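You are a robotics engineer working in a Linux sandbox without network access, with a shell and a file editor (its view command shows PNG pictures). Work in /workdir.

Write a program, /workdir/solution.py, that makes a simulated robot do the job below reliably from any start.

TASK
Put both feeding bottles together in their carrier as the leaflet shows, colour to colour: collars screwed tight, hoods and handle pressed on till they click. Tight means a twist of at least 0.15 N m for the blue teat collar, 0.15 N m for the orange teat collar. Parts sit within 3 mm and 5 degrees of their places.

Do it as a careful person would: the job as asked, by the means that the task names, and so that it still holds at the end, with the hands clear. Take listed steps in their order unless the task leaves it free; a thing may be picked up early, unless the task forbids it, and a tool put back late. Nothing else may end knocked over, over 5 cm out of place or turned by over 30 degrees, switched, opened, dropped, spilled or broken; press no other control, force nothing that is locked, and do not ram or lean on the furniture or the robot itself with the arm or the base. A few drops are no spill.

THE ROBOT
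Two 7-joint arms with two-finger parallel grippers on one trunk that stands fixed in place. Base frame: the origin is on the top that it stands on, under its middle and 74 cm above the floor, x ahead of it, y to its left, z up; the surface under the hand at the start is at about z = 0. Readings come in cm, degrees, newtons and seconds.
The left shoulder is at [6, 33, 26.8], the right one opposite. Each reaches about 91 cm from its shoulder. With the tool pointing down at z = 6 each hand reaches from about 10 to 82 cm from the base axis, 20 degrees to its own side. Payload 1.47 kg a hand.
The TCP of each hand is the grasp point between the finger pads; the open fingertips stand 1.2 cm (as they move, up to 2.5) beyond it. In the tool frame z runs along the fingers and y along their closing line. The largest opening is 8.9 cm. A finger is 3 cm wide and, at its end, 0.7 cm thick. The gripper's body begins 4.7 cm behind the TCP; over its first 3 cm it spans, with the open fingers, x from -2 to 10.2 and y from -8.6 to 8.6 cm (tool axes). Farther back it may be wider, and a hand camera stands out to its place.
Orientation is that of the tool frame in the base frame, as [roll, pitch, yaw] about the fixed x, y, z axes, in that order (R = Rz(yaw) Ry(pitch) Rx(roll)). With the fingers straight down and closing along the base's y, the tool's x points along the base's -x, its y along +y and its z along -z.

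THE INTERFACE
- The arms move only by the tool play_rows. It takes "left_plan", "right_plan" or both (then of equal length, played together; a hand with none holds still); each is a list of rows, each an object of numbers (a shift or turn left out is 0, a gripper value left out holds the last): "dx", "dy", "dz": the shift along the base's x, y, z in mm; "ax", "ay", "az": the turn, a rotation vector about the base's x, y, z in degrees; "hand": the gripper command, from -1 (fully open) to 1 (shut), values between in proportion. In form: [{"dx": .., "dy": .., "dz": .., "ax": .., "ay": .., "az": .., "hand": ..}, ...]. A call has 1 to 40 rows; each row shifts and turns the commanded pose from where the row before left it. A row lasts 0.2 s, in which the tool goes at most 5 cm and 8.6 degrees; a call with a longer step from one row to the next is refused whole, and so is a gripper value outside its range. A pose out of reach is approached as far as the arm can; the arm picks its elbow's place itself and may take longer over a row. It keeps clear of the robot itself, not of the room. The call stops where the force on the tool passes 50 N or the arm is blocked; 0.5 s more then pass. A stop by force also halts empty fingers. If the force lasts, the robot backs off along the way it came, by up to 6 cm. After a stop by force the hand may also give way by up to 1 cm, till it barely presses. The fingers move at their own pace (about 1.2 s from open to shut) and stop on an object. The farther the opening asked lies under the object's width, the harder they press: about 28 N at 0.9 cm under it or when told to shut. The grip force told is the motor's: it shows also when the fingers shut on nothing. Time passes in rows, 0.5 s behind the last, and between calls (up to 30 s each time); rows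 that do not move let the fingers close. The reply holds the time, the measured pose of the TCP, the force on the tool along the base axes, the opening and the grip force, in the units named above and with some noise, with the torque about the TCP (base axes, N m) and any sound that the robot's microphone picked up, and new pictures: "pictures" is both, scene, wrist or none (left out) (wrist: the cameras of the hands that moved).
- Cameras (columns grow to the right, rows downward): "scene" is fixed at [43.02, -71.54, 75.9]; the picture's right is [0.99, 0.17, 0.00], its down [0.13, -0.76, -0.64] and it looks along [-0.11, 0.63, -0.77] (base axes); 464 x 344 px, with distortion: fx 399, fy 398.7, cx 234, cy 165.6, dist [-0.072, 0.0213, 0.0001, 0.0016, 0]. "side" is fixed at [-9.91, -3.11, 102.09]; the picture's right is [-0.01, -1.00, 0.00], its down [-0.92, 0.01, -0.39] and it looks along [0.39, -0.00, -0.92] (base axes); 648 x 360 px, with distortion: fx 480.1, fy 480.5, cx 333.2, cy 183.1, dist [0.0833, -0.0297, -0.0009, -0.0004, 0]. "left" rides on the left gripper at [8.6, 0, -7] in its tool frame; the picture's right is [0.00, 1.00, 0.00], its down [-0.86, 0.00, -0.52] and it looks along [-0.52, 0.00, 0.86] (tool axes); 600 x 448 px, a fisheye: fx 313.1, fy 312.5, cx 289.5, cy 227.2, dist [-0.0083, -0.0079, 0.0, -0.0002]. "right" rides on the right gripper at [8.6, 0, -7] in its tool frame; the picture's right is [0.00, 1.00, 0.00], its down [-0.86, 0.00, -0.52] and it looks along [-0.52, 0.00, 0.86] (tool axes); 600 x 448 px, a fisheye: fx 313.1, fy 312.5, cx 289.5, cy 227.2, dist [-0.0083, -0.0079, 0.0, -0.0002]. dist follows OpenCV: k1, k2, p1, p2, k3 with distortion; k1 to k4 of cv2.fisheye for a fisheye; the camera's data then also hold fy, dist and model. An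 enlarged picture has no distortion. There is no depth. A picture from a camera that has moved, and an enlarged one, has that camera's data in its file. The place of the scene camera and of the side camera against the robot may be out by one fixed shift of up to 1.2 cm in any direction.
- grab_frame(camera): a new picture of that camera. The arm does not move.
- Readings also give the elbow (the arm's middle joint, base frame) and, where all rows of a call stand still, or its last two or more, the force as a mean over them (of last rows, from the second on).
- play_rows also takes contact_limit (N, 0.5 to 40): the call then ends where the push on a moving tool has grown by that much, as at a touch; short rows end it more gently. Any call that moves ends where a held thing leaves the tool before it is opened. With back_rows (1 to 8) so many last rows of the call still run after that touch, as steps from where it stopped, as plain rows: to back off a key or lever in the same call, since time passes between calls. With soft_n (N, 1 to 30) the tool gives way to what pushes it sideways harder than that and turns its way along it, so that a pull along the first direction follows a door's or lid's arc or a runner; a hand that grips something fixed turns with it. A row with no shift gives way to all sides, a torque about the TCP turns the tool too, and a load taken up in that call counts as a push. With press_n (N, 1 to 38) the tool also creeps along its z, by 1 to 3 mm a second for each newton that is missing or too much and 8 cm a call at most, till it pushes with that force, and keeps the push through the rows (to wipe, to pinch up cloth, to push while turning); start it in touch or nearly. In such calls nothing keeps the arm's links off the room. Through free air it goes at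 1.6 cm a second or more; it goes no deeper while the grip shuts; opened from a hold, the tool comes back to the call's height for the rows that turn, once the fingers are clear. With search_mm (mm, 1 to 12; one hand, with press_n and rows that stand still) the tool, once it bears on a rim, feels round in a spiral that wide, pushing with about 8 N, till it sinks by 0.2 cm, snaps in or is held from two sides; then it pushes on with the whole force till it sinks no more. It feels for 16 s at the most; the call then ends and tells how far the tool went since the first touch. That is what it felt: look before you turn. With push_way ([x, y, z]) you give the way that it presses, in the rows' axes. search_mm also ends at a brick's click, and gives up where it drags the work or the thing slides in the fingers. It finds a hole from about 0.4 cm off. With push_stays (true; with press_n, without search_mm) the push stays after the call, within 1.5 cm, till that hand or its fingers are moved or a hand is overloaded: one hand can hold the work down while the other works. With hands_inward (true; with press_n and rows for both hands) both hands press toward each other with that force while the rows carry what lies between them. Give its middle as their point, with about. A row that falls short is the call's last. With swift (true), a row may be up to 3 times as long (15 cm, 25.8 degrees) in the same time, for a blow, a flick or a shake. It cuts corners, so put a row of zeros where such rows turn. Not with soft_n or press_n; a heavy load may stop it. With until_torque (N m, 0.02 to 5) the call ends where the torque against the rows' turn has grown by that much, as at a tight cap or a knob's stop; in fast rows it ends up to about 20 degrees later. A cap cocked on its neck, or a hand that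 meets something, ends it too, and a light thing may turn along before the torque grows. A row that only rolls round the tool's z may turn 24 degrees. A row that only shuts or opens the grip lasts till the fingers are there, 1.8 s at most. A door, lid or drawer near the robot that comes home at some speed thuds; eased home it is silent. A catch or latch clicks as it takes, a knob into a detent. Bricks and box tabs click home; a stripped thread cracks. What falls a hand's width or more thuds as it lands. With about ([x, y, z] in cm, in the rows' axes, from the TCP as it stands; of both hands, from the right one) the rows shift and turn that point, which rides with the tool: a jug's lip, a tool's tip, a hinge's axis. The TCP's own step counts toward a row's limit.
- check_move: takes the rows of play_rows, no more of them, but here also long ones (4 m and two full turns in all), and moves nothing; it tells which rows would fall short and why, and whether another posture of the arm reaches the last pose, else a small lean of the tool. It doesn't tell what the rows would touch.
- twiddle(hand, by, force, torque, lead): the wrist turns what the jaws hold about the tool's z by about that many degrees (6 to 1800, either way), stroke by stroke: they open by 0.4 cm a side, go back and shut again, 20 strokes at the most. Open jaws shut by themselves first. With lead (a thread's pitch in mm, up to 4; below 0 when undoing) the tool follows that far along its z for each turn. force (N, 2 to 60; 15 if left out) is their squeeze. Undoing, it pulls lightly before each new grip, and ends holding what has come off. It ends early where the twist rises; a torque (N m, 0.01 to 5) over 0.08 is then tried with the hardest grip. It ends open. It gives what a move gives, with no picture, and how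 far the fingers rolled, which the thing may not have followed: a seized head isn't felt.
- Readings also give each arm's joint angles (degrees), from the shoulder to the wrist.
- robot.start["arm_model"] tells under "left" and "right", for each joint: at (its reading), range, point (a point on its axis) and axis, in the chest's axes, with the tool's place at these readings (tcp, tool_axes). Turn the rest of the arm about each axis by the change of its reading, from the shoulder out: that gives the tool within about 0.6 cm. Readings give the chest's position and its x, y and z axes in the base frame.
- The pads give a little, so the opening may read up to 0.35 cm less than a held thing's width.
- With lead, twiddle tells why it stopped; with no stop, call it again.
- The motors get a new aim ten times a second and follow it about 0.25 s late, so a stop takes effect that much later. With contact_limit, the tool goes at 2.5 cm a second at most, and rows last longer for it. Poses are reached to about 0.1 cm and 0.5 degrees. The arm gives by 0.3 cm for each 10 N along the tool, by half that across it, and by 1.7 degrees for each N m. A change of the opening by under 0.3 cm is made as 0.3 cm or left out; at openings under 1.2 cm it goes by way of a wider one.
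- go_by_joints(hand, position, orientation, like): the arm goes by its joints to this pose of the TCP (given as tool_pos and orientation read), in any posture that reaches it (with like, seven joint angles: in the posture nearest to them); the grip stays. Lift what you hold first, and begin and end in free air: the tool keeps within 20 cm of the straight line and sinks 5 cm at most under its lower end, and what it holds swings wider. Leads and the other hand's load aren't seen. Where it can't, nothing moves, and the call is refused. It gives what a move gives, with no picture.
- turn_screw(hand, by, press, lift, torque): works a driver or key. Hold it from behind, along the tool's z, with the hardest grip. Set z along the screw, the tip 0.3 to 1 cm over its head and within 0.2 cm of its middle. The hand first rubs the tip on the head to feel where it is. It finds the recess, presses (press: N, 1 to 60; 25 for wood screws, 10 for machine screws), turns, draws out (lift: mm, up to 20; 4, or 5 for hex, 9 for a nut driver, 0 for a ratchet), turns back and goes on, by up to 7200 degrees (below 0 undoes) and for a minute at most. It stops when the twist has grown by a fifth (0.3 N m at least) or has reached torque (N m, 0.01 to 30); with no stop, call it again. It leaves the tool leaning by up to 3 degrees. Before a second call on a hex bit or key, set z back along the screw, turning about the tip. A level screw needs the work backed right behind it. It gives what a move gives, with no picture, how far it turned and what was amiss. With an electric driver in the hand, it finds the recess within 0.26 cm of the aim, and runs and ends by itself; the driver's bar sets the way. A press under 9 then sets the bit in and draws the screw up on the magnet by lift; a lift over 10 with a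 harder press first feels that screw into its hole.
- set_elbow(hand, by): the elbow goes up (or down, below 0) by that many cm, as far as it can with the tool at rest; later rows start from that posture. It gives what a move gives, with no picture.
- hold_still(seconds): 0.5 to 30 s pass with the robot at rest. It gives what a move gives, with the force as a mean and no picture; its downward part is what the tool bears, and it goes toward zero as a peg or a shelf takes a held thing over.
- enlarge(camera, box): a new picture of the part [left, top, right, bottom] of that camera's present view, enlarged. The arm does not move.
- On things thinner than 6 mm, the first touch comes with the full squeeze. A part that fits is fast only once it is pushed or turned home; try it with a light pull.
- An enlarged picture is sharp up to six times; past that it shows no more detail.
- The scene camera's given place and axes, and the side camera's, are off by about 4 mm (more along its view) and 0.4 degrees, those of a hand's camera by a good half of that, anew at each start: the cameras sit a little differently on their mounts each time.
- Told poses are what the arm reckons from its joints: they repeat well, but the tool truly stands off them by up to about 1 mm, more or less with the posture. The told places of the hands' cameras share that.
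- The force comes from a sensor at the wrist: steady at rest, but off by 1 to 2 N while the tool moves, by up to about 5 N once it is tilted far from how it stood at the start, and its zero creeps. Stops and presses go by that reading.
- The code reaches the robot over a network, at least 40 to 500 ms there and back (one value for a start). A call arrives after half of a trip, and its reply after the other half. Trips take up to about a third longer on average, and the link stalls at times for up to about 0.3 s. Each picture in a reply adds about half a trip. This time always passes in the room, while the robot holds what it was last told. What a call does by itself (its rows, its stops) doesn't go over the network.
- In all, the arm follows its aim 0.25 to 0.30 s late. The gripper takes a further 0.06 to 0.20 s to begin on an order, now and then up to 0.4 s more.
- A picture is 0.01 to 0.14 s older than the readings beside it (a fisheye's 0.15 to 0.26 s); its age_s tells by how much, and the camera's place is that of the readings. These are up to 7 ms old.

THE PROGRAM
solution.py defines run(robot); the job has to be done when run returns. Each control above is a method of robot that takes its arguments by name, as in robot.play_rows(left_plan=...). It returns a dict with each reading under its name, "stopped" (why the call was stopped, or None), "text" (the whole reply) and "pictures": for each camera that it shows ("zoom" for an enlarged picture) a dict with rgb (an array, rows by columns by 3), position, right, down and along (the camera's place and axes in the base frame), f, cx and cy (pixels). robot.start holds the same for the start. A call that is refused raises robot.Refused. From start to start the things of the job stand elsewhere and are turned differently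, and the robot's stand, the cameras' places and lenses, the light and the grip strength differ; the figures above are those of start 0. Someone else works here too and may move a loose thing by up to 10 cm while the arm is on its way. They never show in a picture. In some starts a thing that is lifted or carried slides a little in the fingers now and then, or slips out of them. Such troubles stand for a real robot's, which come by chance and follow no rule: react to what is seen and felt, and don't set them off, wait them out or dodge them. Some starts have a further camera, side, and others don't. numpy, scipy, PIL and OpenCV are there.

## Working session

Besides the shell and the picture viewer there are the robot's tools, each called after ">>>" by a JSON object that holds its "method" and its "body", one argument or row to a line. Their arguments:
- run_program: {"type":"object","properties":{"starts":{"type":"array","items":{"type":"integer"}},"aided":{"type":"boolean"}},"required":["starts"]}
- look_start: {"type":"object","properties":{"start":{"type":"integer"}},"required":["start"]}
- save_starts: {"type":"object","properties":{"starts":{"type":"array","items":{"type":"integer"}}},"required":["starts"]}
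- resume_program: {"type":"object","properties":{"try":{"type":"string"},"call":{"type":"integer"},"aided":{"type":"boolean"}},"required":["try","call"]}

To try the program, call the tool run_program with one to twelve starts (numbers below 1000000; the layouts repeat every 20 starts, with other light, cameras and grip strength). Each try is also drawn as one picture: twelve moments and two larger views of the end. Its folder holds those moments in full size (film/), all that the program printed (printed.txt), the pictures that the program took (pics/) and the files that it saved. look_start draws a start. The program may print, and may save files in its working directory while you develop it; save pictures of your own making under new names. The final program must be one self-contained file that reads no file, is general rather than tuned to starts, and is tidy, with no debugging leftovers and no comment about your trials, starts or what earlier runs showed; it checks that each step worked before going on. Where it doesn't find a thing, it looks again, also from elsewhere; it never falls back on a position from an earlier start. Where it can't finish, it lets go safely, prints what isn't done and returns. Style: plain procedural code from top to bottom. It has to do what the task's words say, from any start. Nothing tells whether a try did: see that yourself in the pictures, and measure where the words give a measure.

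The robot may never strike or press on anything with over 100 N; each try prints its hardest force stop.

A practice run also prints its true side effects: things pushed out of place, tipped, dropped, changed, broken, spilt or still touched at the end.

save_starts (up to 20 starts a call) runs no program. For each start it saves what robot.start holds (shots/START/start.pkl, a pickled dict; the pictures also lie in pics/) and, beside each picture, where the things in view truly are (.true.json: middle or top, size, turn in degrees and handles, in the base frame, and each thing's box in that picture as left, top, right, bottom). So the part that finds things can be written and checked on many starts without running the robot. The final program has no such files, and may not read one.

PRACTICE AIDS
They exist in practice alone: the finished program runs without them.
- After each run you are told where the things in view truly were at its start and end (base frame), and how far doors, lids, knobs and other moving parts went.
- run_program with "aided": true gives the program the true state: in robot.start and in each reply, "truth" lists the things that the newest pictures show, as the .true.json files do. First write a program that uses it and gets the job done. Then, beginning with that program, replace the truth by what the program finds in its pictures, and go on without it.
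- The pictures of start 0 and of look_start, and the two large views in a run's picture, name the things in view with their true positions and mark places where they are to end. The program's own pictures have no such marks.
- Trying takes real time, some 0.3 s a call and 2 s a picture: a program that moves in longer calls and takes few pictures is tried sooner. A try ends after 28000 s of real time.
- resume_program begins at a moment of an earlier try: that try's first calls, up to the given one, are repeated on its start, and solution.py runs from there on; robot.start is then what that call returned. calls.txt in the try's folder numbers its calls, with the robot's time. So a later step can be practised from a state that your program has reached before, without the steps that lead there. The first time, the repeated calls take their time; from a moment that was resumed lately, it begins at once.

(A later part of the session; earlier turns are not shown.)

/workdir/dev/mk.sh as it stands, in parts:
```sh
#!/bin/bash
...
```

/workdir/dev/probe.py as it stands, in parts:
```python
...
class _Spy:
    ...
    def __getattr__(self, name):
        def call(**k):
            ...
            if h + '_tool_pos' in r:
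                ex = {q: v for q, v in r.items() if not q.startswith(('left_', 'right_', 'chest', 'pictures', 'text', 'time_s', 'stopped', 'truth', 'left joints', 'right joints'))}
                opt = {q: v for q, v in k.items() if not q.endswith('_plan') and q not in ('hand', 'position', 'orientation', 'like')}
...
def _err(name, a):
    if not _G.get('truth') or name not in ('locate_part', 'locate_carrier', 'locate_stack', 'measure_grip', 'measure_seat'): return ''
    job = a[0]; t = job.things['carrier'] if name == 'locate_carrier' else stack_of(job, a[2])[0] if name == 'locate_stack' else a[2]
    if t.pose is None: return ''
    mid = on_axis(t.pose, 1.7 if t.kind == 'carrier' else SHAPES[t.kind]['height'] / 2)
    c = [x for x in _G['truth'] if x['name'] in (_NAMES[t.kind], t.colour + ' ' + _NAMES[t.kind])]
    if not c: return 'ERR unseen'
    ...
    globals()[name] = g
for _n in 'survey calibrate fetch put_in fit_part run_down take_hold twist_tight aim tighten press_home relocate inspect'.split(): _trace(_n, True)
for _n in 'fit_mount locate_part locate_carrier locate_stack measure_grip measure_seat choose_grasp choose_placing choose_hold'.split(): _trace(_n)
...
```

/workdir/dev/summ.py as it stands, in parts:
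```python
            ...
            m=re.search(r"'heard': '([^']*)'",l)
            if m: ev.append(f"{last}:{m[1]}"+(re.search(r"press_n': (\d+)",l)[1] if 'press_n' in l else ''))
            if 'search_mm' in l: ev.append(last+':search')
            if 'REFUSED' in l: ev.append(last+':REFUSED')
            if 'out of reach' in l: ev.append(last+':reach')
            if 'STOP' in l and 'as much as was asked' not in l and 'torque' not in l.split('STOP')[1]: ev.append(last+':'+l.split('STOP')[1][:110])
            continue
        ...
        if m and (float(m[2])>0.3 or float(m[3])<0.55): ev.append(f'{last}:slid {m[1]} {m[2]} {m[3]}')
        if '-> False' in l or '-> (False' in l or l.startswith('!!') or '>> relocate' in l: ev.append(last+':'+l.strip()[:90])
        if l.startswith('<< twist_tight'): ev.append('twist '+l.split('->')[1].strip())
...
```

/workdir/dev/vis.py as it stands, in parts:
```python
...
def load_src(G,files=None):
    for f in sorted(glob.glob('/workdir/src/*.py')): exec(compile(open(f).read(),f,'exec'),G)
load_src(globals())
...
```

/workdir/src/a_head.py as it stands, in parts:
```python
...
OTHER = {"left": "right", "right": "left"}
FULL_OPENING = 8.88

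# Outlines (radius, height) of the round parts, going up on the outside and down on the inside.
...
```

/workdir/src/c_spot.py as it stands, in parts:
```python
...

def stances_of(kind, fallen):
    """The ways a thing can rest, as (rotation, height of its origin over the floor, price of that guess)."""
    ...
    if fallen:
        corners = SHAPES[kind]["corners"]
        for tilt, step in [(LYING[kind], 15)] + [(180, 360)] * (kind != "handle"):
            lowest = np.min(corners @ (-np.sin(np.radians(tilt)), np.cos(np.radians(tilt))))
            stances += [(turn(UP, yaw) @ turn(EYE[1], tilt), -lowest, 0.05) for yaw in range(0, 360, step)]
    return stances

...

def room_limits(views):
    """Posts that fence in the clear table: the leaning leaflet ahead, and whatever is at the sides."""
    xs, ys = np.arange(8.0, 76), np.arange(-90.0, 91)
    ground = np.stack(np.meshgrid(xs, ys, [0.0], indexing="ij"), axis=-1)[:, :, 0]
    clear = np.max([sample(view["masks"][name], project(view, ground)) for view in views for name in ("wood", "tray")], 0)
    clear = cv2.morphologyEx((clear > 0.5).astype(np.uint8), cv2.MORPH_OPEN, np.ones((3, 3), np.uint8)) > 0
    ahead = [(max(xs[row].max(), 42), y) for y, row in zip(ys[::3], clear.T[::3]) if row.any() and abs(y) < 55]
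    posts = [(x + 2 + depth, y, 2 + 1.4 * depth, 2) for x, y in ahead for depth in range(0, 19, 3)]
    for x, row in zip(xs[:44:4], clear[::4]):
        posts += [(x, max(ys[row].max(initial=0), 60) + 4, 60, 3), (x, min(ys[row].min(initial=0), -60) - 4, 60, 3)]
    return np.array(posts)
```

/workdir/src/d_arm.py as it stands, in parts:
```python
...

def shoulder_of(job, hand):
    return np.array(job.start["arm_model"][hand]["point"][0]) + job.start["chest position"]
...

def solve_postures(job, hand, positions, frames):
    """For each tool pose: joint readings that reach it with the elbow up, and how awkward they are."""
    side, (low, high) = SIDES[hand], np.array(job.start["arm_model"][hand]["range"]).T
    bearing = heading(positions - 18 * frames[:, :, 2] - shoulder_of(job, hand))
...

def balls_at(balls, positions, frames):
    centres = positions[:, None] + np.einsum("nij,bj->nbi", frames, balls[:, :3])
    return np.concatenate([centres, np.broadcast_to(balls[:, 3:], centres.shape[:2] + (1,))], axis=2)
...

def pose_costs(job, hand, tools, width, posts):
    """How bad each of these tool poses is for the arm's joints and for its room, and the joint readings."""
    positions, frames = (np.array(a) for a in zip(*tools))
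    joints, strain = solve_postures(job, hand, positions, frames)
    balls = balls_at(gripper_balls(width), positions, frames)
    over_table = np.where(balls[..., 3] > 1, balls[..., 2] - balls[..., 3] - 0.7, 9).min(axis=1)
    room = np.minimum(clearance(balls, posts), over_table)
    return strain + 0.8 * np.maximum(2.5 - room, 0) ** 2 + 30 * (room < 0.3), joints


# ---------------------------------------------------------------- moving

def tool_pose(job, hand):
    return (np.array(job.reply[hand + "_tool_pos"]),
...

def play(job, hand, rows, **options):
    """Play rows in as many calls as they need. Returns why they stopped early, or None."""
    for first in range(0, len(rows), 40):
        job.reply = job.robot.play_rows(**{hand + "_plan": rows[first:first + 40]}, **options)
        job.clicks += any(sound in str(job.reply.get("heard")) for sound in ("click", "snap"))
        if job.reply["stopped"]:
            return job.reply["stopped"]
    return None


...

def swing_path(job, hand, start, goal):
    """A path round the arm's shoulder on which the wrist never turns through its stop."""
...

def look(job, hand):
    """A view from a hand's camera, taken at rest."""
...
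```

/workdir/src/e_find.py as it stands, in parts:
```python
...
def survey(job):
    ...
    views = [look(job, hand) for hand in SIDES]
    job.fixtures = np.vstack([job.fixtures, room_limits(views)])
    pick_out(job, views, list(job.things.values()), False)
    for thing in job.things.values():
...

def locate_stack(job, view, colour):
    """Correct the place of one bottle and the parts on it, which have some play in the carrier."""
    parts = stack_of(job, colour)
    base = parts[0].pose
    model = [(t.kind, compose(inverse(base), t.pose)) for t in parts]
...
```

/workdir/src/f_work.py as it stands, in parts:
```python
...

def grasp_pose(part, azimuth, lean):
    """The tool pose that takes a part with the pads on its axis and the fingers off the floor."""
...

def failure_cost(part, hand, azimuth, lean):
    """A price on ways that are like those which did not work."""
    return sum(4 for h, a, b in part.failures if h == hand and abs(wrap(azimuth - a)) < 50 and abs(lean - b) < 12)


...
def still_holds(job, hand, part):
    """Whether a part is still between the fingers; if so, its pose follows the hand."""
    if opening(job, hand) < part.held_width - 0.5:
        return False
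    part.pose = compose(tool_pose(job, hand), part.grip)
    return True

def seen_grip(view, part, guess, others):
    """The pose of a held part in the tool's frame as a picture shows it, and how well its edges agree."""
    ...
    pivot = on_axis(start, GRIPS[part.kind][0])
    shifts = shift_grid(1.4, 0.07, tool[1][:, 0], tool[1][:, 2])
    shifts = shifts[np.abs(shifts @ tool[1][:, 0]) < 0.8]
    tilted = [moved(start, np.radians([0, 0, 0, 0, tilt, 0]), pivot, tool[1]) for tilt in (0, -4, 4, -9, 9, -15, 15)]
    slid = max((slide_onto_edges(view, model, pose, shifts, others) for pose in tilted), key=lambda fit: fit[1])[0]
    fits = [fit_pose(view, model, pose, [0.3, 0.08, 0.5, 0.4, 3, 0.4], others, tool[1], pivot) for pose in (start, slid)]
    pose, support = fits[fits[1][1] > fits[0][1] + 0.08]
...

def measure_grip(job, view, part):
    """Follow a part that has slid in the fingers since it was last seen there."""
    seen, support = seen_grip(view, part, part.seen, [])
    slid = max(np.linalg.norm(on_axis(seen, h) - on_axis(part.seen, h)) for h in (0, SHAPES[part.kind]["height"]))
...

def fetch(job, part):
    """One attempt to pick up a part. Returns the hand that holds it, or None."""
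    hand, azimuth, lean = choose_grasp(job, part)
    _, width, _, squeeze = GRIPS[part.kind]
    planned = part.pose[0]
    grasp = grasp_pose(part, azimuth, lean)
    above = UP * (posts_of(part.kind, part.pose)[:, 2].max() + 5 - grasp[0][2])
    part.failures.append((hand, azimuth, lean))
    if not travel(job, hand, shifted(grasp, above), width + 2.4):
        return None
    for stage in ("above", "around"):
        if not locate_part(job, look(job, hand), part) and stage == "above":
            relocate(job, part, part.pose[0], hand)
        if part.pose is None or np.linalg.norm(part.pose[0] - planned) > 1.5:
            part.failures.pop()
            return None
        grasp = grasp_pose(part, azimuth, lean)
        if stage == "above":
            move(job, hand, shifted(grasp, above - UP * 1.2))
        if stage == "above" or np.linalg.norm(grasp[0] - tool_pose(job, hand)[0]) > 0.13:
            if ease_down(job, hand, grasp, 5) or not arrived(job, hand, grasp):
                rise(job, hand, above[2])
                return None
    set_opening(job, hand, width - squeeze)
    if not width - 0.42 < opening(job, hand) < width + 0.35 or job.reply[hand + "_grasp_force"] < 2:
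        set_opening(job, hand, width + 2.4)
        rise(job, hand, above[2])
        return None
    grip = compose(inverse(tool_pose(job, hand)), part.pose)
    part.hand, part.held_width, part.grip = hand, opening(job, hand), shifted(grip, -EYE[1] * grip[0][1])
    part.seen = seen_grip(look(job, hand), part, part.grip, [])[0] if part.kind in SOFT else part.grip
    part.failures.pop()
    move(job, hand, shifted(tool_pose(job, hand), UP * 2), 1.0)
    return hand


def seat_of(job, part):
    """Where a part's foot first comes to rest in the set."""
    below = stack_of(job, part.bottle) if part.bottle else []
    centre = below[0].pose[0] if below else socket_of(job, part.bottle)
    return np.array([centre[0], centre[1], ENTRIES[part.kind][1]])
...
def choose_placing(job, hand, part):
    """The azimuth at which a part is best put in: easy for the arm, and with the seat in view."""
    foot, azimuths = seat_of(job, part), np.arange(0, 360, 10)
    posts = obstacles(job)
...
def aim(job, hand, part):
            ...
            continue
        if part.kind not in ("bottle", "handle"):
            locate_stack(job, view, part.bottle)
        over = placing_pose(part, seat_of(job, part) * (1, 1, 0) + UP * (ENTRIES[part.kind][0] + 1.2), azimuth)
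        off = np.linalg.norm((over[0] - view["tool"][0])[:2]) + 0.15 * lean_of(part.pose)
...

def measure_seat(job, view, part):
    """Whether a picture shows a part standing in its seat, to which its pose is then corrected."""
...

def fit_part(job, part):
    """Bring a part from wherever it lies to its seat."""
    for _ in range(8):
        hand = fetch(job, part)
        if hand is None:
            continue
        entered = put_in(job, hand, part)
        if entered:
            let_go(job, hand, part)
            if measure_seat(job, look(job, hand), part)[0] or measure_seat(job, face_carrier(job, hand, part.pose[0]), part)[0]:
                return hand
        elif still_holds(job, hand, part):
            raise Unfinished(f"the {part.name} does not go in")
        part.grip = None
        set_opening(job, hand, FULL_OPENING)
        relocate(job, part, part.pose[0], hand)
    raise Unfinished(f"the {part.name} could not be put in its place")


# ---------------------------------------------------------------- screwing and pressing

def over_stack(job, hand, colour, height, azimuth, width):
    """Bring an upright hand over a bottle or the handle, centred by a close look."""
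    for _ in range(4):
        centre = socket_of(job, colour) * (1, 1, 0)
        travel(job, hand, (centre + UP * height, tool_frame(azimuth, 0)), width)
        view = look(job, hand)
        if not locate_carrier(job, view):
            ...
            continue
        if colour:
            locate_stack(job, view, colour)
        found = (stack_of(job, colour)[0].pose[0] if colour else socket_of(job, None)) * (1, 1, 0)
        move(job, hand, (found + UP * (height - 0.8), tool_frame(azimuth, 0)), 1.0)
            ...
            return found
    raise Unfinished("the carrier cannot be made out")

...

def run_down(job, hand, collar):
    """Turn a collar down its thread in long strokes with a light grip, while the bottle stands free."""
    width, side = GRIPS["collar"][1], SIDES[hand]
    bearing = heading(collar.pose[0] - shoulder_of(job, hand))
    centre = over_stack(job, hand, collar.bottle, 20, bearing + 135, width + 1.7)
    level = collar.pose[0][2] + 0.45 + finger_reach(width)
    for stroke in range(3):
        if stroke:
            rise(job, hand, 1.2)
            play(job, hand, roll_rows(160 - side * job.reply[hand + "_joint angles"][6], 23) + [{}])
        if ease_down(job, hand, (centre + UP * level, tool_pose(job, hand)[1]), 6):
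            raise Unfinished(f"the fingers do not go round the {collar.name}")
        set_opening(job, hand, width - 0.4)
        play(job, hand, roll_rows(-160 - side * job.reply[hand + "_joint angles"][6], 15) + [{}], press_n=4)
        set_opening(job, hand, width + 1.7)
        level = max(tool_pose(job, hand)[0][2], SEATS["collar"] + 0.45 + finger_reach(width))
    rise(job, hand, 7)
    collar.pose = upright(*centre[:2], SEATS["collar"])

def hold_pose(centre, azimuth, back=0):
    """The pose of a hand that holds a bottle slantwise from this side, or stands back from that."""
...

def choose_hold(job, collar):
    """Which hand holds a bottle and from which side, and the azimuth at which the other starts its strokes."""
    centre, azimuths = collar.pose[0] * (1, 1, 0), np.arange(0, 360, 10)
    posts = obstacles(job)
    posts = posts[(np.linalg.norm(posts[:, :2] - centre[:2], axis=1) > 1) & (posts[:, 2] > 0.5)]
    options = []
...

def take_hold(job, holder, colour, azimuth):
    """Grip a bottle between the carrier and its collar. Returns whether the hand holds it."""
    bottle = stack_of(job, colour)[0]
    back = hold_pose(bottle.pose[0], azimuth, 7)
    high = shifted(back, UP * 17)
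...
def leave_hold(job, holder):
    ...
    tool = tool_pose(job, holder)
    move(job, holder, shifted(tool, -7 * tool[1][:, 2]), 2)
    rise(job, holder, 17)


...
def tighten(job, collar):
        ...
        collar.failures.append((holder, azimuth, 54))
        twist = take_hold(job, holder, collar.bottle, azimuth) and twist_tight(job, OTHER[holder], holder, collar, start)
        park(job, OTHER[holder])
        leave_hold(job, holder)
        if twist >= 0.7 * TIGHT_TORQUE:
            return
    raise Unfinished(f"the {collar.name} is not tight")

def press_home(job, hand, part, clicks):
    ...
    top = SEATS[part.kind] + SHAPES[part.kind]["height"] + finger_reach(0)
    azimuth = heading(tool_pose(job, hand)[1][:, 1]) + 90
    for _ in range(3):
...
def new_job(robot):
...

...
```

```bash
cd /workdir; cp -r src old/src019; cat > dev/ed.py <<'EOF'
A,B,C,D,E,F=['/workdir/src/'+n for n in 'a_head.py b_see.py c_spot.py d_arm.py e_find.py f_work.py'.split()]
def sub(f,a,b):
    s=open(f).read(); assert s.count(a)==1,(f,a,s.count(a)); open(f,'w').write(s.replace(a,b))
def between(f,a,b,new):
    s=open(f).read(); i=s.index(a); j=s.index(b,i) if b else len(s); open(f,'w').write(s[:i]+new+s[j:])
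EOF
python3 - <<'EOF'
import sys; sys.path.insert(0,'/workdir/dev')
from ed import *
between(C,'def room_limits',None,'''def room_limits(views):
    """Posts that stand for the leaning leaflet ahead, and how far the table goes to each hand's side."""
    xs, ys = np.arange(8.0, 76), np.arange(-90.0, 91)
    ground = np.stack(np.meshgrid(xs, ys, [0.0], indexing="ij"), axis=-1)[:, :, 0]
    clear = np.max([sample(view["masks"][name], project(view, ground)) for view in views for name in ("wood", "tray")], 0)
    clear = cv2.morphologyEx((clear > 0.5).astype(np.uint8), cv2.MORPH_OPEN, np.ones((3, 3), np.uint8)) > 0
    ahead = [(max(xs[row].max(), 42), y) for y, row in zip(ys[::3], clear.T[::3]) if row.any() and abs(y) < 55]
    posts = [(x + 2 + depth, y, 2 + 1.4 * depth, 2) for x, y in ahead for depth in range(0, 19, 3)]
    edges = {hand: max(np.median((clear[10:44] * ys * side).max(axis=1)), 52) for hand, side in SIDES.items()}
    return np.array(posts).reshape(-1, 4), edges
''')
sub(D,'''def solve_postures(job, hand, positions, frames):
    """For each tool pose: joint readings that reach it with the elbow up, and how awkward they are."""
''','''def solve_postures(job, hand, tools):
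    """For each tool pose: joint readings that reach it with the elbow up, and how awkward they are."""
    positions, frames = (np.array(a) for a in zip(*tools))
''')
sub(D,'''def balls_at(balls, positions, frames):
''','''def balls_at(balls, tools):
    positions, frames = (np.array(a) for a in zip(*tools))
''')
between(D,'def pose_costs','# ---------------------------------------------------------------- moving','''def pose_costs(job, hand, tools, width, posts):
    """How bad each of these tool poses is for the arm's joints and for its room, and the joint readings.
    A wall may stand at the table's end, so the hand and the bulge of the wrist keep within that."""
    joints, strain = solve_postures(job, hand, tools)
    balls = balls_at(gripper_balls(width), tools)
    over_table = np.where(balls[..., 3] > 1, balls[..., 2] - balls[..., 3] - 0.7, 9).min(axis=1)
    wrist = SIDES[hand] * arm_chain(job, hand, joints)[2][:, 4, 1] + 11
    outermost = np.maximum(wrist, (SIDES[hand] * balls[..., 1] + balls[..., 3]).max(axis=1))
    room = np.min([clearance(balls, posts), over_table, job.edges[hand] - outermost], axis=0)
    return strain + 0.8 * np.maximum(2.5 - room, 0) ** 2 + 30 * (room < 0.3), joints


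''')
sub(D,'''def play(job, hand, rows, **options):
    """Play rows in as many calls as they need. Returns why they stopped early, or None."""
    for first in range(0, len(rows), 40):
        job.reply = job.robot.play_rows(**{hand + "_plan": rows[first:first + 40]}, **options)
        job.clicks += any(sound in str(job.reply.get("heard")) for sound in ("click", "snap"))
        if job.reply["stopped"]:
            return job.reply["stopped"]
    return None
''','''def take_reply(job, reply):
    """Keep a call's readings. Returns why the call stopped early, or None."""
    job.reply = reply
    job.clicks += any(sound in str(reply.get("heard")) for sound in ("click", "snap"))
    return reply["stopped"]


def play(job, hand, rows, **options):
    """Play rows in as many calls as they need. Returns why they stopped early, or None."""
    for first in range(0, len(rows), 40):
        if take_reply(job, job.robot.play_rows(**{hand + "_plan": rows[first:first + 40]}, **options)):
            return job.reply["stopped"]
    return None
''')
between(D,'def swing_path','def look(job','''def joint_path(job, hand, first, last):
    """The tool's poses on the straight way between two sets of joint readings."""
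    return list(zip(*arm_chain(job, hand, np.linspace(first, last, int(np.abs(last - first).sum() / 10) + 2))[:2]))


def passes_over(balls, posts):
    """Whether these balls are all well above the table and the posts near them."""
    balls = balls.reshape(-1, 4)
    beside = np.linalg.norm(balls[:, None, :2] - posts[:, :2], axis=2) - posts[:, 3] - balls[:, 3:]
    return np.all(balls[:, 2] - balls[:, 3] > np.where(beside < 4.5, posts[:, 2], 1).max(axis=1) + 2.2)


def plan_crossing(job, hand, goal, width):
    """The lowest way by the joints on which a hand and its load pass over all that is on the table:
    the poses over its start and its goal, and the joint readings there."""
    load, start, posts = held_by(job, hand), tool_pose(job, hand), obstacles(job)
    balls = np.vstack([gripper_balls(width)] + ([part_balls(load.kind, load.grip)] if load else []))
    ends = [shifted(pose, UP * max(0, height - pose[0][2])) for height in np.arange(2, 46, 1.5) for pose in (start, goal)]
    joints = solve_postures(job, hand, ends)[0]
    joints[::2] += job.reply[hand + "_joint angles"] - joints[0]
    for i in range(0, len(ends), 2):
        if passes_over(balls_at(balls, joint_path(job, hand, joints[i], joints[i + 1])), posts[posts[:, 2] < 30]):
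            break
    return ends[i:i + 2], joints[i:i + 2]


def cross_over(job, hand, goal, width=None):
    """Go up, across and down to a pose. Returns whether the hand got there.
    The crossing goes by the joints, since over long rows the elbow wanders off."""
    (over_start, over_goal), joints = plan_crossing(job, hand, goal, opening(job, hand) if width is None else width)
    rows = [] if arrived(job, hand, over_start) else rows_along(straight_path(tool_pose(job, hand), over_start, 3.5))
    if width is not None and abs(width - opening(job, hand)) > 0.2:
        rows.append(grip_row(width))
    if play(job, hand, rows):
        return False
    angles = Rotation.from_matrix(over_goal[1]).as_euler("xyz", degrees=True)
    try:
        stopped = take_reply(job, job.robot.go_by_joints(hand=hand, position=over_goal[0].tolist(),
                                                         orientation=angles.tolist(), like=joints[1].tolist()))
    except job.robot.Refused:
        path = [tool_pose(job, hand)] + joint_path(job, hand, *joints)[1:-1] + [over_goal]
        stopped = play(job, hand, [row for ends in zip(path, path[1:]) for row in rows_along(straight_path(*ends, 4.5))])
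    if not stopped and not arrived(job, hand, goal):
        stopped = move(job, hand, goal)
    return not stopped and arrived(job, hand, goal)


def park(job, hand):
    """Take a hand out of the other one's way."""
    place = np.array([33, min(46, job.edges[hand] - 14) * SIDES[hand], 32.0])
    if hand not in job.parked and cross_over(job, hand, (place, tool_frame(0, 0))):
        job.parked.add(hand)


def travel(job, hand, goal, width=None):
    """Take a hand to a pose once the other is out of the way. Returns whether it got there."""
    park(job, OTHER[hand])
    job.parked.discard(hand)
    return cross_over(job, hand, goal, width)


''')
sub(E,'''    job.fixtures = np.vstack([job.fixtures, room_limits(views)])
''','''    leaflet, job.edges = room_limits(views)
    job.fixtures = np.vstack([job.fixtures, leaflet])
''')
sub(F,'''                           fixtures=np.array(ROBOT_POSTS, float), table_colours={}, blue_end=None,
                           mounts={hand: HOME for hand in SIDES})''','''                           fixtures=np.array(ROBOT_POSTS, float), table_colours={}, blue_end=None,
                           mounts={hand: HOME for hand in SIDES}, edges={hand: 52 for hand in SIDES})''')
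between(F,'    back = hold_pose(bottle.pose[0], azimuth, 7)','    locate_stack(job, view, colour)\n    move(job, holder, hold_pose','''    if not travel(job, holder, hold_pose(bottle.pose[0], azimuth, 7), 7.2):
        return False
    view = look(job, holder)
    if not locate_carrier(job, view):
        return False
''')
sub(F,'''    move(job, holder, shifted(tool, -7 * tool[1][:, 2]), 2)
    rise(job, holder, 17)
''','''    move(job, holder, shifted(tool, -7 * tool[1][:, 2]), 2)
''')
between(F,'def run_down','def hold_pose','''def run_down(job, hand, collar):
    """Turn a collar down its thread in long strokes with a light grip, while the bottle stands free."""
    width, side = GRIPS["collar"][1], SIDES[hand]
    azimuth = heading(collar.pose[0] - shoulder_of(job, hand)) + 155
    level = collar.pose[0][2] + 0.45 + finger_reach(width)
    for _ in range(3):
        centre = over_stack(job, hand, collar.bottle, 20, azimuth, width + 1.7)
        if ease_down(job, hand, (centre + UP * level, tool_frame(azimuth, 0)), 6):
            raise Unfinished(f"the fingers do not go round the {collar.name}")
        set_opening(job, hand, width - 0.4)
        play(job, hand, roll_rows(-155 - side * job.reply[hand + "_joint angles"][6], 15) + [{}], press_n=4)
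        set_opening(job, hand, width + 1.7)
        level = max(tool_pose(job, hand)[0][2], SEATS["collar"] + 0.45 + finger_reach(width))
    collar.pose = upright(*centre[:2], SEATS["collar"])


''')
EOF
grep -n "solve_postures\|balls_at" src/*.py | cut -c1-150; sed -n '/^def survey/,/^def relocate/p' src/e_find.py | head -12
```

```text
src/d_arm.py:27:def solve_postures(job, hand, tools):
src/d_arm.py:65:def balls_at(balls, tools):
src/d_arm.py:101:    joints, strain = solve_postures(job, hand, tools)
src/d_arm.py:102:    balls = balls_at(gripper_balls(width), tools)
src/d_arm.py:195:    joints = solve_postures(job, hand, ends)[0]
src/d_arm.py:198:        if passes_over(balls_at(balls, joint_path(job, hand, joints[i], joints[i + 1])), posts[posts[:, 2] < 30]):
def survey(job):
    """Look at both halves of the table and find every thing on it."""
    for hand in SIDES:
        pose = tool_pose(job, hand)
        move(job, hand, shifted(pose, UP * max(0, 33 - pose[0][2])))
    for hand in sorted(SIDES, key=lambda h: SIDES[h] * tool_pose(job, h)[0][1]):
        cross_over(job, hand, overlook((28, 28 * SIDES[hand]), 0, 35), FULL_OPENING)
    views = [look(job, hand) for hand in SIDES]
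    leaflet, job.edges = room_limits(views)
    job.fixtures = np.vstack([job.fixtures, leaflet])
    pick_out(job, views, list(job.things.values()), False)
    for thing in job.things.values():
```

```bash
cd /workdir; python3 - <<'EOF'
import sys; sys.path.insert(0,'/workdir/dev')
from ed import *
between(F,'def grasp_pose','def failure_cost','''def lowest_point(kind, pose):
    tilt = np.radians(lean_of(pose))
    return pose[0][2] + np.min(SHAPES[kind]["corners"] @ (-np.sin(tilt), np.cos(tilt)))


def grasp_pose(part, azimuth, lean):
    """The tool pose that takes a part with the pads across its axis and the fingers off the floor.
    The azimuth and the lean count in the part's own frame."""
    height, width, depth, _ = GRIPS[part.kind]
    frame, reach = tool_frame(azimuth, lean), finger_reach(width)
    corners = np.array([(-1.55, 0, reach), (1.55, 0, reach)])
    position = -frame @ (1.55 * np.clip(lean / 45, -1, 1), 0, reach - max(abs(lean) - 45, 0) / 50)
    position[2] = height - depth - np.min(corners @ frame[2])
    tool = compose(part.pose, (position, frame))
    lowest = tool[0][2] + np.min(corners @ tool[1][2])
    return shifted(tool, UP * max(0, lowest_point(part.kind, part.pose) + 0.3 - lowest))


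def seat_of(job, part):
    """Where a part's foot first comes to rest in the set."""
    below = stack_of(job, part.bottle) if part.bottle else []
    centre = below[0].pose[0] if below else socket_of(job, part.bottle)
    return np.array([centre[0], centre[1], ENTRIES[part.kind][1]])


def placing_pose(grip, foot, azimuth):
    """The tool pose at this azimuth that holds a part upright with its foot at this point."""
    frame = frame_along(grip[1][:, 2]).T
    frame = turn(UP, azimuth - heading(frame[:, 1]) - 90) @ frame
    return foot - frame @ grip[0], frame


def placing_costs(job, hand, part, grip):
    """For each azimuth: how hard it is for the arm to put a part in, and to see its seat, from there."""
    foot, posts = seat_of(job, part), obstacles(job, [part.name])
    posts = posts[np.linalg.norm(posts[:, :2] - foot[:2], axis=1) > 1]
    costs = pose_costs(job, hand, [placing_pose(grip, foot, a) for a in AZIMUTHS], GRIPS[part.kind][1] + 1.5, posts)[0]
    for colour in {"blue", "orange"} - {part.bottle}:
        costs += 3 * np.maximum(np.cos(np.radians(AZIMUTHS - heading(socket_of(job, colour) - foot))), 0) ** 2
    return costs


def choose_grasp(job, part):
    """The hand, azimuth and lean that take a part most easily. One that lies has to be set upright, too."""
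    lying, upward = lean_of(part.pose) > 45, heading(part.pose[1][2])
    if lying:
        ways = [(upward + 180 * (lean < 0), lean) for lean in (35, 45, 55, 65, 75, 90, -65, -75, -90)]
    else:
        ways = [(azimuth, lean) for azimuth in AZIMUTHS for lean in (0, -15, 15, -25, 25, -35, 35)]
    tools = [grasp_pose(part, *way) for way in ways]
    posts = obstacles(job, [part.name])
    posts = posts[lying | (np.linalg.norm(posts[:, :2] - part.pose[0][:2], axis=1) > 1.6)]
    options = []
    for hand in SIDES:
        costs = pose_costs(job, hand, tools, GRIPS[part.kind][1] + 2.4, posts)[0]
        for cost, tool, (azimuth, lean) in zip(costs, tools, ways):
            if lying:
                cost += placing_costs(job, hand, part, compose(inverse(tool), part.pose)).min() + (lean / 60) ** 2
            else:
                cost += 0.6 * (lean != 0) + (lean / 25) ** 2 + turning_cost(job, hand, azimuth)
            cost += 6 * (hand != hand_near(part.pose[0])) + failure_cost(part, hand, azimuth, lean)
            options.append((cost, hand, azimuth, lean))
    if min(options)[0] > 60:
        raise Unfinished(f"the {part.name} lies where it cannot be taken")
    return min(options)[1:]


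def turning_cost(job, hand, azimuth):
    return np.abs(wrap(azimuth - azimuth_of(tool_pose(job, hand)))) / 300


''')
sub(A,'FULL_OPENING = 8.88\n','AZIMUTHS = np.arange(0, 360, 10)\nFULL_OPENING = 8.88\n')
sub(D,'def shoulder_of','''def azimuth_of(tool):
    return heading(tool[1][:, 1]) + 90


def shoulder_of''')
sub(C,'''        corners = SHAPES[kind]["corners"]
        for tilt, step in [(LYING[kind], 15)] + [(180, 360)] * (kind != "handle"):
            lowest = np.min(corners @ (-np.sin(np.radians(tilt)), np.cos(np.radians(tilt))))
            stances += [(turn(UP, yaw) @ turn(EYE[1], tilt), -lowest, 0.05) for yaw in range(0, 360, step)]
''','''        for tilt, step in [(LYING[kind], 15)] + [(180, 360)] * (kind in ("collar", "hood")):
            height = -lowest_point(kind, (np.zeros(3), turn(EYE[1], tilt)))
            stances += [(turn(UP, yaw) @ turn(EYE[1], tilt), height, 0.05) for yaw in range(0, 360, step)]
''')
s=open(F).read(); i=s.index('def lowest_point'); j=s.index('def grasp_pose'); blk=s[i:j]; open(F,'w').write(s[:i]+s[j:])
sub(C,'def stances_of',blk+'def stances_of')
sub(F,'''    if opening(job, hand) < part.held_width - 0.5:
        return False
''','''    if job.reply[hand + "_grasp_force"] < 2:
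        return False
''')
sub(F,'''    shifts = shift_grid(1.4, 0.07, tool[1][:, 0], tool[1][:, 2])
    shifts = shifts[np.abs(shifts @ tool[1][:, 0]) < 0.8]
''','''    shifts = shift_grid(1.26, 0.07, tool[1][:, 0], tool[1][:, 2])
''')
between(F,'def fetch','def measure_seat','''def fetch(job, part):
    """One attempt to pick up a part. Returns the hand that holds it, or None."""
    hand, azimuth, lean = choose_grasp(job, part)
    _, width, _, squeeze = GRIPS[part.kind]
    planned, grasp = part.pose[0], grasp_pose(part, azimuth, lean)
    above = posts_of(part.kind, part.pose)[:, 2].max() + 5 - grasp[0][2]
    part.failures.append((hand, azimuth, lean))
    if not travel(job, hand, shifted(grasp, UP * above), width + 2.4):
        return None
    if not locate_part(job, look(job, hand), part) or np.linalg.norm(part.pose[0] - planned) > 2:
        part.failures.pop()
        relocate(job, part, planned, hand)
        return None
    grasp = grasp_pose(part, azimuth, lean)
    move(job, hand, shifted(grasp, UP * (above - 1.2)))
    ease_down(job, hand, grasp, 5)
    if arrived(job, hand, grasp) and locate_part(job, look(job, hand), part):
        grasp = grasp_pose(part, azimuth, lean)
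        if np.linalg.norm(grasp[0] - tool_pose(job, hand)[0]) > 0.13:
            ease_down(job, hand, grasp, 5)
    if not arrived(job, hand, grasp):
        return None
    set_opening(job, hand, width - squeeze)
    if not width - 0.42 < opening(job, hand) < width + 0.35 or job.reply[hand + "_grasp_force"] < 2:
        set_opening(job, hand, width + 2.4)
        return None
    part.failures.pop()
    part.hand, part.taken_at = hand, tool_pose(job, hand)
    grip = compose(inverse(part.taken_at), part.pose)
    part.grip = shifted(grip, -EYE[1] * grip[0][1])
    part.seen = seen_grip(look(job, hand), part, part.grip)[0] if part.kind in SOFT else part.grip
    move(job, hand, shifted(part.taken_at, UP * 2), 1.0)
    return hand


def aim(job, hand, part):
    """Hold a part just over its seat, as close pictures show both. Returns the azimuth, or None."""
    azimuth = None
    for _ in range(8):
        if not still_holds(job, hand, part):
            return None
        if azimuth is None:
            costs = placing_costs(job, hand, part, part.grip) + turning_cost(job, hand, AZIMUTHS)
            azimuth = AZIMUTHS[np.argmin(costs + [failure_cost(part, hand, a, None) for a in AZIMUTHS])]
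            over = placing_pose(part.grip, seat_of(job, part) * (1, 1, 0) + UP * (ENTRIES[part.kind][0] + 2.2), azimuth)
            if not travel(job, hand, over):
                part.failures.append((hand, azimuth, None))
                azimuth = None
                continue
        view = look(job, hand)
        if not still_holds(job, hand, part):
            return None
        measure_grip(view, part)
        if not locate_carrier(job, view):
            relocate(job, job.things["carrier"], job.things["carrier"].pose[0], hand)
            azimuth = None
            continue
        locate_stack(job, view, part.bottle)
        over = placing_pose(part.grip, seat_of(job, part) * (1, 1, 0) + UP * (ENTRIES[part.kind][0] + 1.2), azimuth)
        off = np.linalg.norm((over[0] - view["tool"][0])[:2]) + 0.15 * lean_of(part.pose)
        move(job, hand, over, 1.0)
        if off < 0.4 and still_holds(job, hand, part):
            return azimuth
    return None


def put_in(job, hand, part):
    """Lower a held part into its seat. Returns whether it has entered."""
    for _ in range(4):
        azimuth = aim(job, hand, part)
        if azimuth is None:
            return False
        ease_down(job, hand, placing_pose(part.grip, seat_of(job, part) - UP * 0.15, azimuth), 4)
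        if still_holds(job, hand, part) and part.pose[0][2] > ENTRIES[part.kind][2]:
            play(job, hand, [{}] * 3, press_n=6, search_mm=3, push_way=[0, 0, -1])
        if not still_holds(job, hand, part):
            return False
        if part.pose[0][2] < ENTRIES[part.kind][2]:
            return True
        part.failures.append((hand, azimuth, None))
    return False


def let_go(job, hand, part):
    """Open the fingers and rise till they are over the part."""
    set_opening(job, hand, GRIPS[part.kind][1] + 1.6)
    part.grip = None
    rise(job, hand, max(1, posts_of(part.kind, part.pose)[:, 2].max() + 5.5 - tool_pose(job, hand)[0][2]))


def put_back(job, hand, part):
    """Set a held part down where it was taken."""
    if travel(job, hand, shifted(part.taken_at, UP * (SHAPES[part.kind]["height"] + 1))):
        ease_down(job, hand, part.taken_at, 4)
    still_holds(job, hand, part)
    let_go(job, hand, part)


''')
sub(F,'''    """A price on ways that are like those which did not work."""
    return sum(4 for h, a, b in part.failures if h == hand and abs(wrap(azimuth - a)) < 50 and abs(lean - b) < 12)
''','''    """A price on ways that are like those which did not work."""
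    return sum(4 for h, a, b in part.failures if h == hand and abs(wrap(azimuth - a)) < 50 and b == lean)
''')
sub(F,'def seen_grip(view, part, guess, others):','def seen_grip(view, part, guess):')
sub(F,'slide_onto_edges(view, model, pose, shifts, others) for pose in tilted','slide_onto_edges(view, model, pose, shifts) for pose in tilted')
sub(F,'[0.3, 0.08, 0.5, 0.4, 3, 0.4], others, tool[1], pivot)','[0.3, 0.08, 0.5, 0.4, 3, 0.4], (), tool[1], pivot)')
sub(F,'def measure_grip(job, view, part):','def measure_grip(view, part):')
sub(F,'seen_grip(view, part, part.seen, [])','seen_grip(view, part, part.seen)')
sub(F,'''    if part.kind not in ("bottle", "handle"):
        locate_stack(job, view, part.bottle)
    model, others''','''    locate_stack(job, view, part.bottle)
    model, others''')
sub(E,'''    parts = stack_of(job, colour)
    base''','''    parts = stack_of(job, colour) if colour else []
    if not parts:
        return
    base''')
between(F,'def fit_part','# ---------------------------------------------------------------- screwing','''def fit_part(job, part):
    """Bring a part from wherever it lies to its seat. Returns the hand that did it."""
    for _ in range(10):
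        hand = fetch(job, part)
        if hand is None:
            continue
        entered = put_in(job, hand, part)
        if not entered and still_holds(job, hand, part):
            put_back(job, hand, part)
            continue
        left_at = tool_pose(job, hand)[0]
        let_go(job, hand, part)
        if np.linalg.norm((left_at - seat_of(job, part))[:2]) < 5:
            part.pose = upright(*seat_of(job, part))
            if entered and measure_seat(job, look(job, hand), part)[0]:
                return hand
            if measure_seat(job, face_carrier(job, hand, part.pose[0]), part)[0]:
                return hand
        relocate(job, part, left_at, hand)
    raise Unfinished(f"the {part.name} could not be put in its place")


''')
sub(F,'''        if colour:
            locate_stack(job, view, colour)
''','''        locate_stack(job, view, colour)
''')
sub(F,'''        travel(job, hand, (centre + UP * height, tool_frame(azimuth, 0)), width)
        view''','''        if not travel(job, hand, (centre + UP * height, tool_frame(azimuth, 0)), width):
            continue
        view''')
sub(F,'raise Unfinished("the carrier cannot be made out")','raise Unfinished("the hand cannot be centred over the carrier")')
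sub(F,'''    level = collar.pose[0][2] + 0.45 + finger_reach(width)
''','''    over_foot = UP * (0.45 + finger_reach(width))
''')
sub(F,'(centre + UP * level, tool_frame(azimuth, 0)), 6)','(centre + UP * collar.pose[0][2] + over_foot, tool_frame(azimuth, 0)), 6)')
sub(F,'''        level = max(tool_pose(job, hand)[0][2], SEATS["collar"] + 0.45 + finger_reach(width))
''','''        collar.pose = upright(*centre[:2], max(tool_pose(job, hand)[0][2] - over_foot[2], SEATS["collar"]))
''')
sub(F,'''    azimuth = heading(tool_pose(job, hand)[1][:, 1]) + 90
    for _ in range(3):''','''    bearing = heading(part.pose[0] - shoulder_of(job, hand))
    azimuth = bearing + np.clip(wrap(azimuth_of(tool_pose(job, hand)) - bearing), -150, 150)
    for _ in range(3):''')
sub(F,'''        twist = take_hold(job, holder, collar.bottle, azimuth) and twist_tight(job, OTHER[holder], holder, collar, start)
        park(job, OTHER[holder])
        leave_hold(job, holder)
''','''        try:
            twist = take_hold(job, holder, collar.bottle, azimuth) and twist_tight(job, OTHER[holder], holder, collar, start)
        finally:
            park(job, OTHER[holder])
            leave_hold(job, holder)
''')
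sub(F,'''    centre, azimuths = collar.pose[0] * (1, 1, 0), np.arange(0, 360, 10)
    posts = obstacles(job)
''','''    centre, posts = collar.pose[0] * (1, 1, 0), obstacles(job)
''')
s=open(F).read(); i=s.index('def choose_hold'); j=s.index('def take_hold'); open(F,'w').write(s[:i]+s[i:j].replace('azimuths','AZIMUTHS')+s[j:])
sub(F,'''    except Unfinished as reason:
        print(f"Stopped: {reason}. Not done: {', '.join(steps)}.")
    for hand in SIDES:
        park(job, hand)''','''    except (Unfinished, robot.Refused) as reason:
        print(f"Stopped: {reason}. Not done: {', '.join(steps)}.")
    for hand in SIDES:
        if held_by(job, hand):
            put_back(job, hand, held_by(job, hand))
        park(job, hand)''')
sub('/workdir/dev/probe.py',"""    job = a[0]; t = job.things['carrier'] if name == 'locate_carrier' else stack_of(job, a[2])[0] if name == 'locate_stack' else a[2]
""","""    job = a[0]
    if name == 'locate_stack' and not (a[2] and stack_of(job, a[2])): return ''
    t = job.things['carrier'] if name == 'locate_carrier' else stack_of(job, a[2])[0] if name == 'locate_stack' else a[-1]
""")
sub('/workdir/dev/probe.py',"relocate inspect'","relocate put_back'")
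sub('/workdir/dev/probe.py',"'left joints', 'right joints'","'left joints', 'right joints', 'head pan'")
sub('/workdir/dev/summ.py',"            if 'REFUSED' in l: ev.append(last+':REFUSED')\n","            if 'REFUSED' in l: ev.append(last+':'+l.split('REFUSED')[1][:100])\n            if 'leant' in l: ev.append(last+':LEANT')\n")
sub('/workdir/dev/summ.py',"""            if m: ev.append(f"{last}:{m[1]}\"""","""            if m and m[1]!='snap': ev.append(f"{last}:{m[1]}\"""")
sub('/workdir/dev/summ.py',"and 'torque' not in l.split('STOP')[1]: ev.append(last+':'+l.split('STOP')[1][:110])","and 'torque' not in l.split('STOP')[1] and 'it sank and' not in l: ev.append(last+':'+re.sub(r'stopped in row \\d+ \\([a-z ]*\\): ','',l.split('STOP')[1])[:70])")
sub('/workdir/dev/summ.py',"if '-> False' in l or","if l.startswith('DROP') or '-> False' in l or")
EOF
cat > tmp/p1.py <<'EOF'
import sys; sys.path.insert(0,'/workdir/dev')
from fits import *
# lying parts: how often a grasp is found, for random places and headings
rng=np.random.default_rng(0)
from collections import Counter
for c,job,v in cases(['018_start0','018_start4'],['locate_part']):
    t=job.things[c['arg'][0]]
    if c['n']==getattr(rng,'x',-9)+3 or getattr(job,'skip',0): continue
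    if t.bottle=='blue' or v['tool'][0][2]<posts_of(t.kind,t.pose)[:,2].max()+4: continue
    job.edges={'left':62,'right':66}; home=t.pose[0]; seat=seat_of(job,t); out=[]
    for k in range(8):
        s=rng.uniform(0,0.8); p=home+(seat-home)*s+rng.normal(0,3,3); fr,hh,_=stances_of(t.kind,True)[1+rng.integers(24)]
        t.pose=(np.r_[p[:2],hh]-fr[:,2]*(1,1,0)*SHAPES[t.kind]['height']/2,fr)
        if clearance(part_balls(t.kind,t.pose)[None],obstacles(job,[t.name]))[0]<0: continue
        t0=time.time()
        try: h,a,l=choose_grasp(job,t); g=grasp_pose(t,a,l); out.append('%s%d:%.0f/%.0f'%(h[0],l,pose_costs(job,h,[g],GRIPS[t.kind][1]+2.4,obstacles(job,[t.name]))[0][0],placing_costs(job,h,t,compose(inverse(g),t.pose)).min()))
        except Unfinished: out.append('NO')
    print(v['run'],t.name,out,'%.1fs'%(time.time()-t0))
EOF
python3 tmp/p1.py
```

```text
018_start0 orange bottle ['r35:0/0', 'r55:1/0', 'r35:3/0', 'r-90:1/3'] 0.5s
018_start0 orange vent ['r75:1/0', 'r75:0/0', 'r-90:39/0', 'r45:0/0', 'r45:39/0', 'r-65:0/0', 'r-90:2/0'] 0.6s
018_start0 orange teat ['l65:0/0', 'r55:0/0', 'r55:0/0', 'r55:0/0', 'r75:0/0', 'r-90:44/0', 'r75:0/0', 'l-90:2/0'] 0.6s
018_start0 orange collar ['l35:1/0', 'l90:0/35', 'l35:1/0', 'l55:1/0', 'l-65:0/0', 'l75:1/0', 'l55:0/0', 'l-90:48/0'] 0.6s
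018_start0 orange hood ['r35:0/0', 'r35:0/0', 'r75:1/0', 'r35:0/0', 'r-90:1/0', 'r55:0/0', 'r90:4/0'] 0.5s
018_start0 handle ['r-75:0/0', 'r75:37/1', 'r35:0/0', 'r90:0/1', 'r45:3/0', 'r-90:1/1', 'r55:0/0', 'r90:35/1'] 0.5s
018_start4 orange bottle ['r45:0/0', 'r45:46/0', 'r-65:35/0', 'r55:37/0', 'r45:1/0'] 0.5s
018_start4 orange vent ['r35:0/0', 'r75:0/0', 'r35:0/0', 'r35:0/0', 'r75:0/0', 'r35:0/0', 'r35:0/0', 'r-90:2/1'] 0.5s
018_start4 orange teat ['r45:1/0', 'r45:4/0', 'r55:0/0', 'r-90:1/1', 'r90:0/2', 'r75:3/0', 'r55:0/0', 'r-75:0/0'] 0.5s
018_start4 orange collar ['l35:36/0', 'l-90:2/0', 'l-90:4/0', 'l35:0/0', 'r-90:2/0'] 0.6s
018_start4 orange hood ['r45:3/0', 'r55:3/0', 'r-65:1/0', 'r35:2/0', 'r-90:1/1', 'r55:0/0', 'r45:3/0'] 0.5s
018_start4 handle ['r45:0/0', 'r-65:0/0', 'l75:0/0', 'l35:0/0', 'r55:3/0', 'r-90:1/2'] 0.5s
```

```bash
cd /workdir; dev/mk.sh; cp solution.py old/sol021.py; python3 -m pyflakes solution.py 2>&1 | head
```

```text
built
python3.13: No module named pyflakes
```

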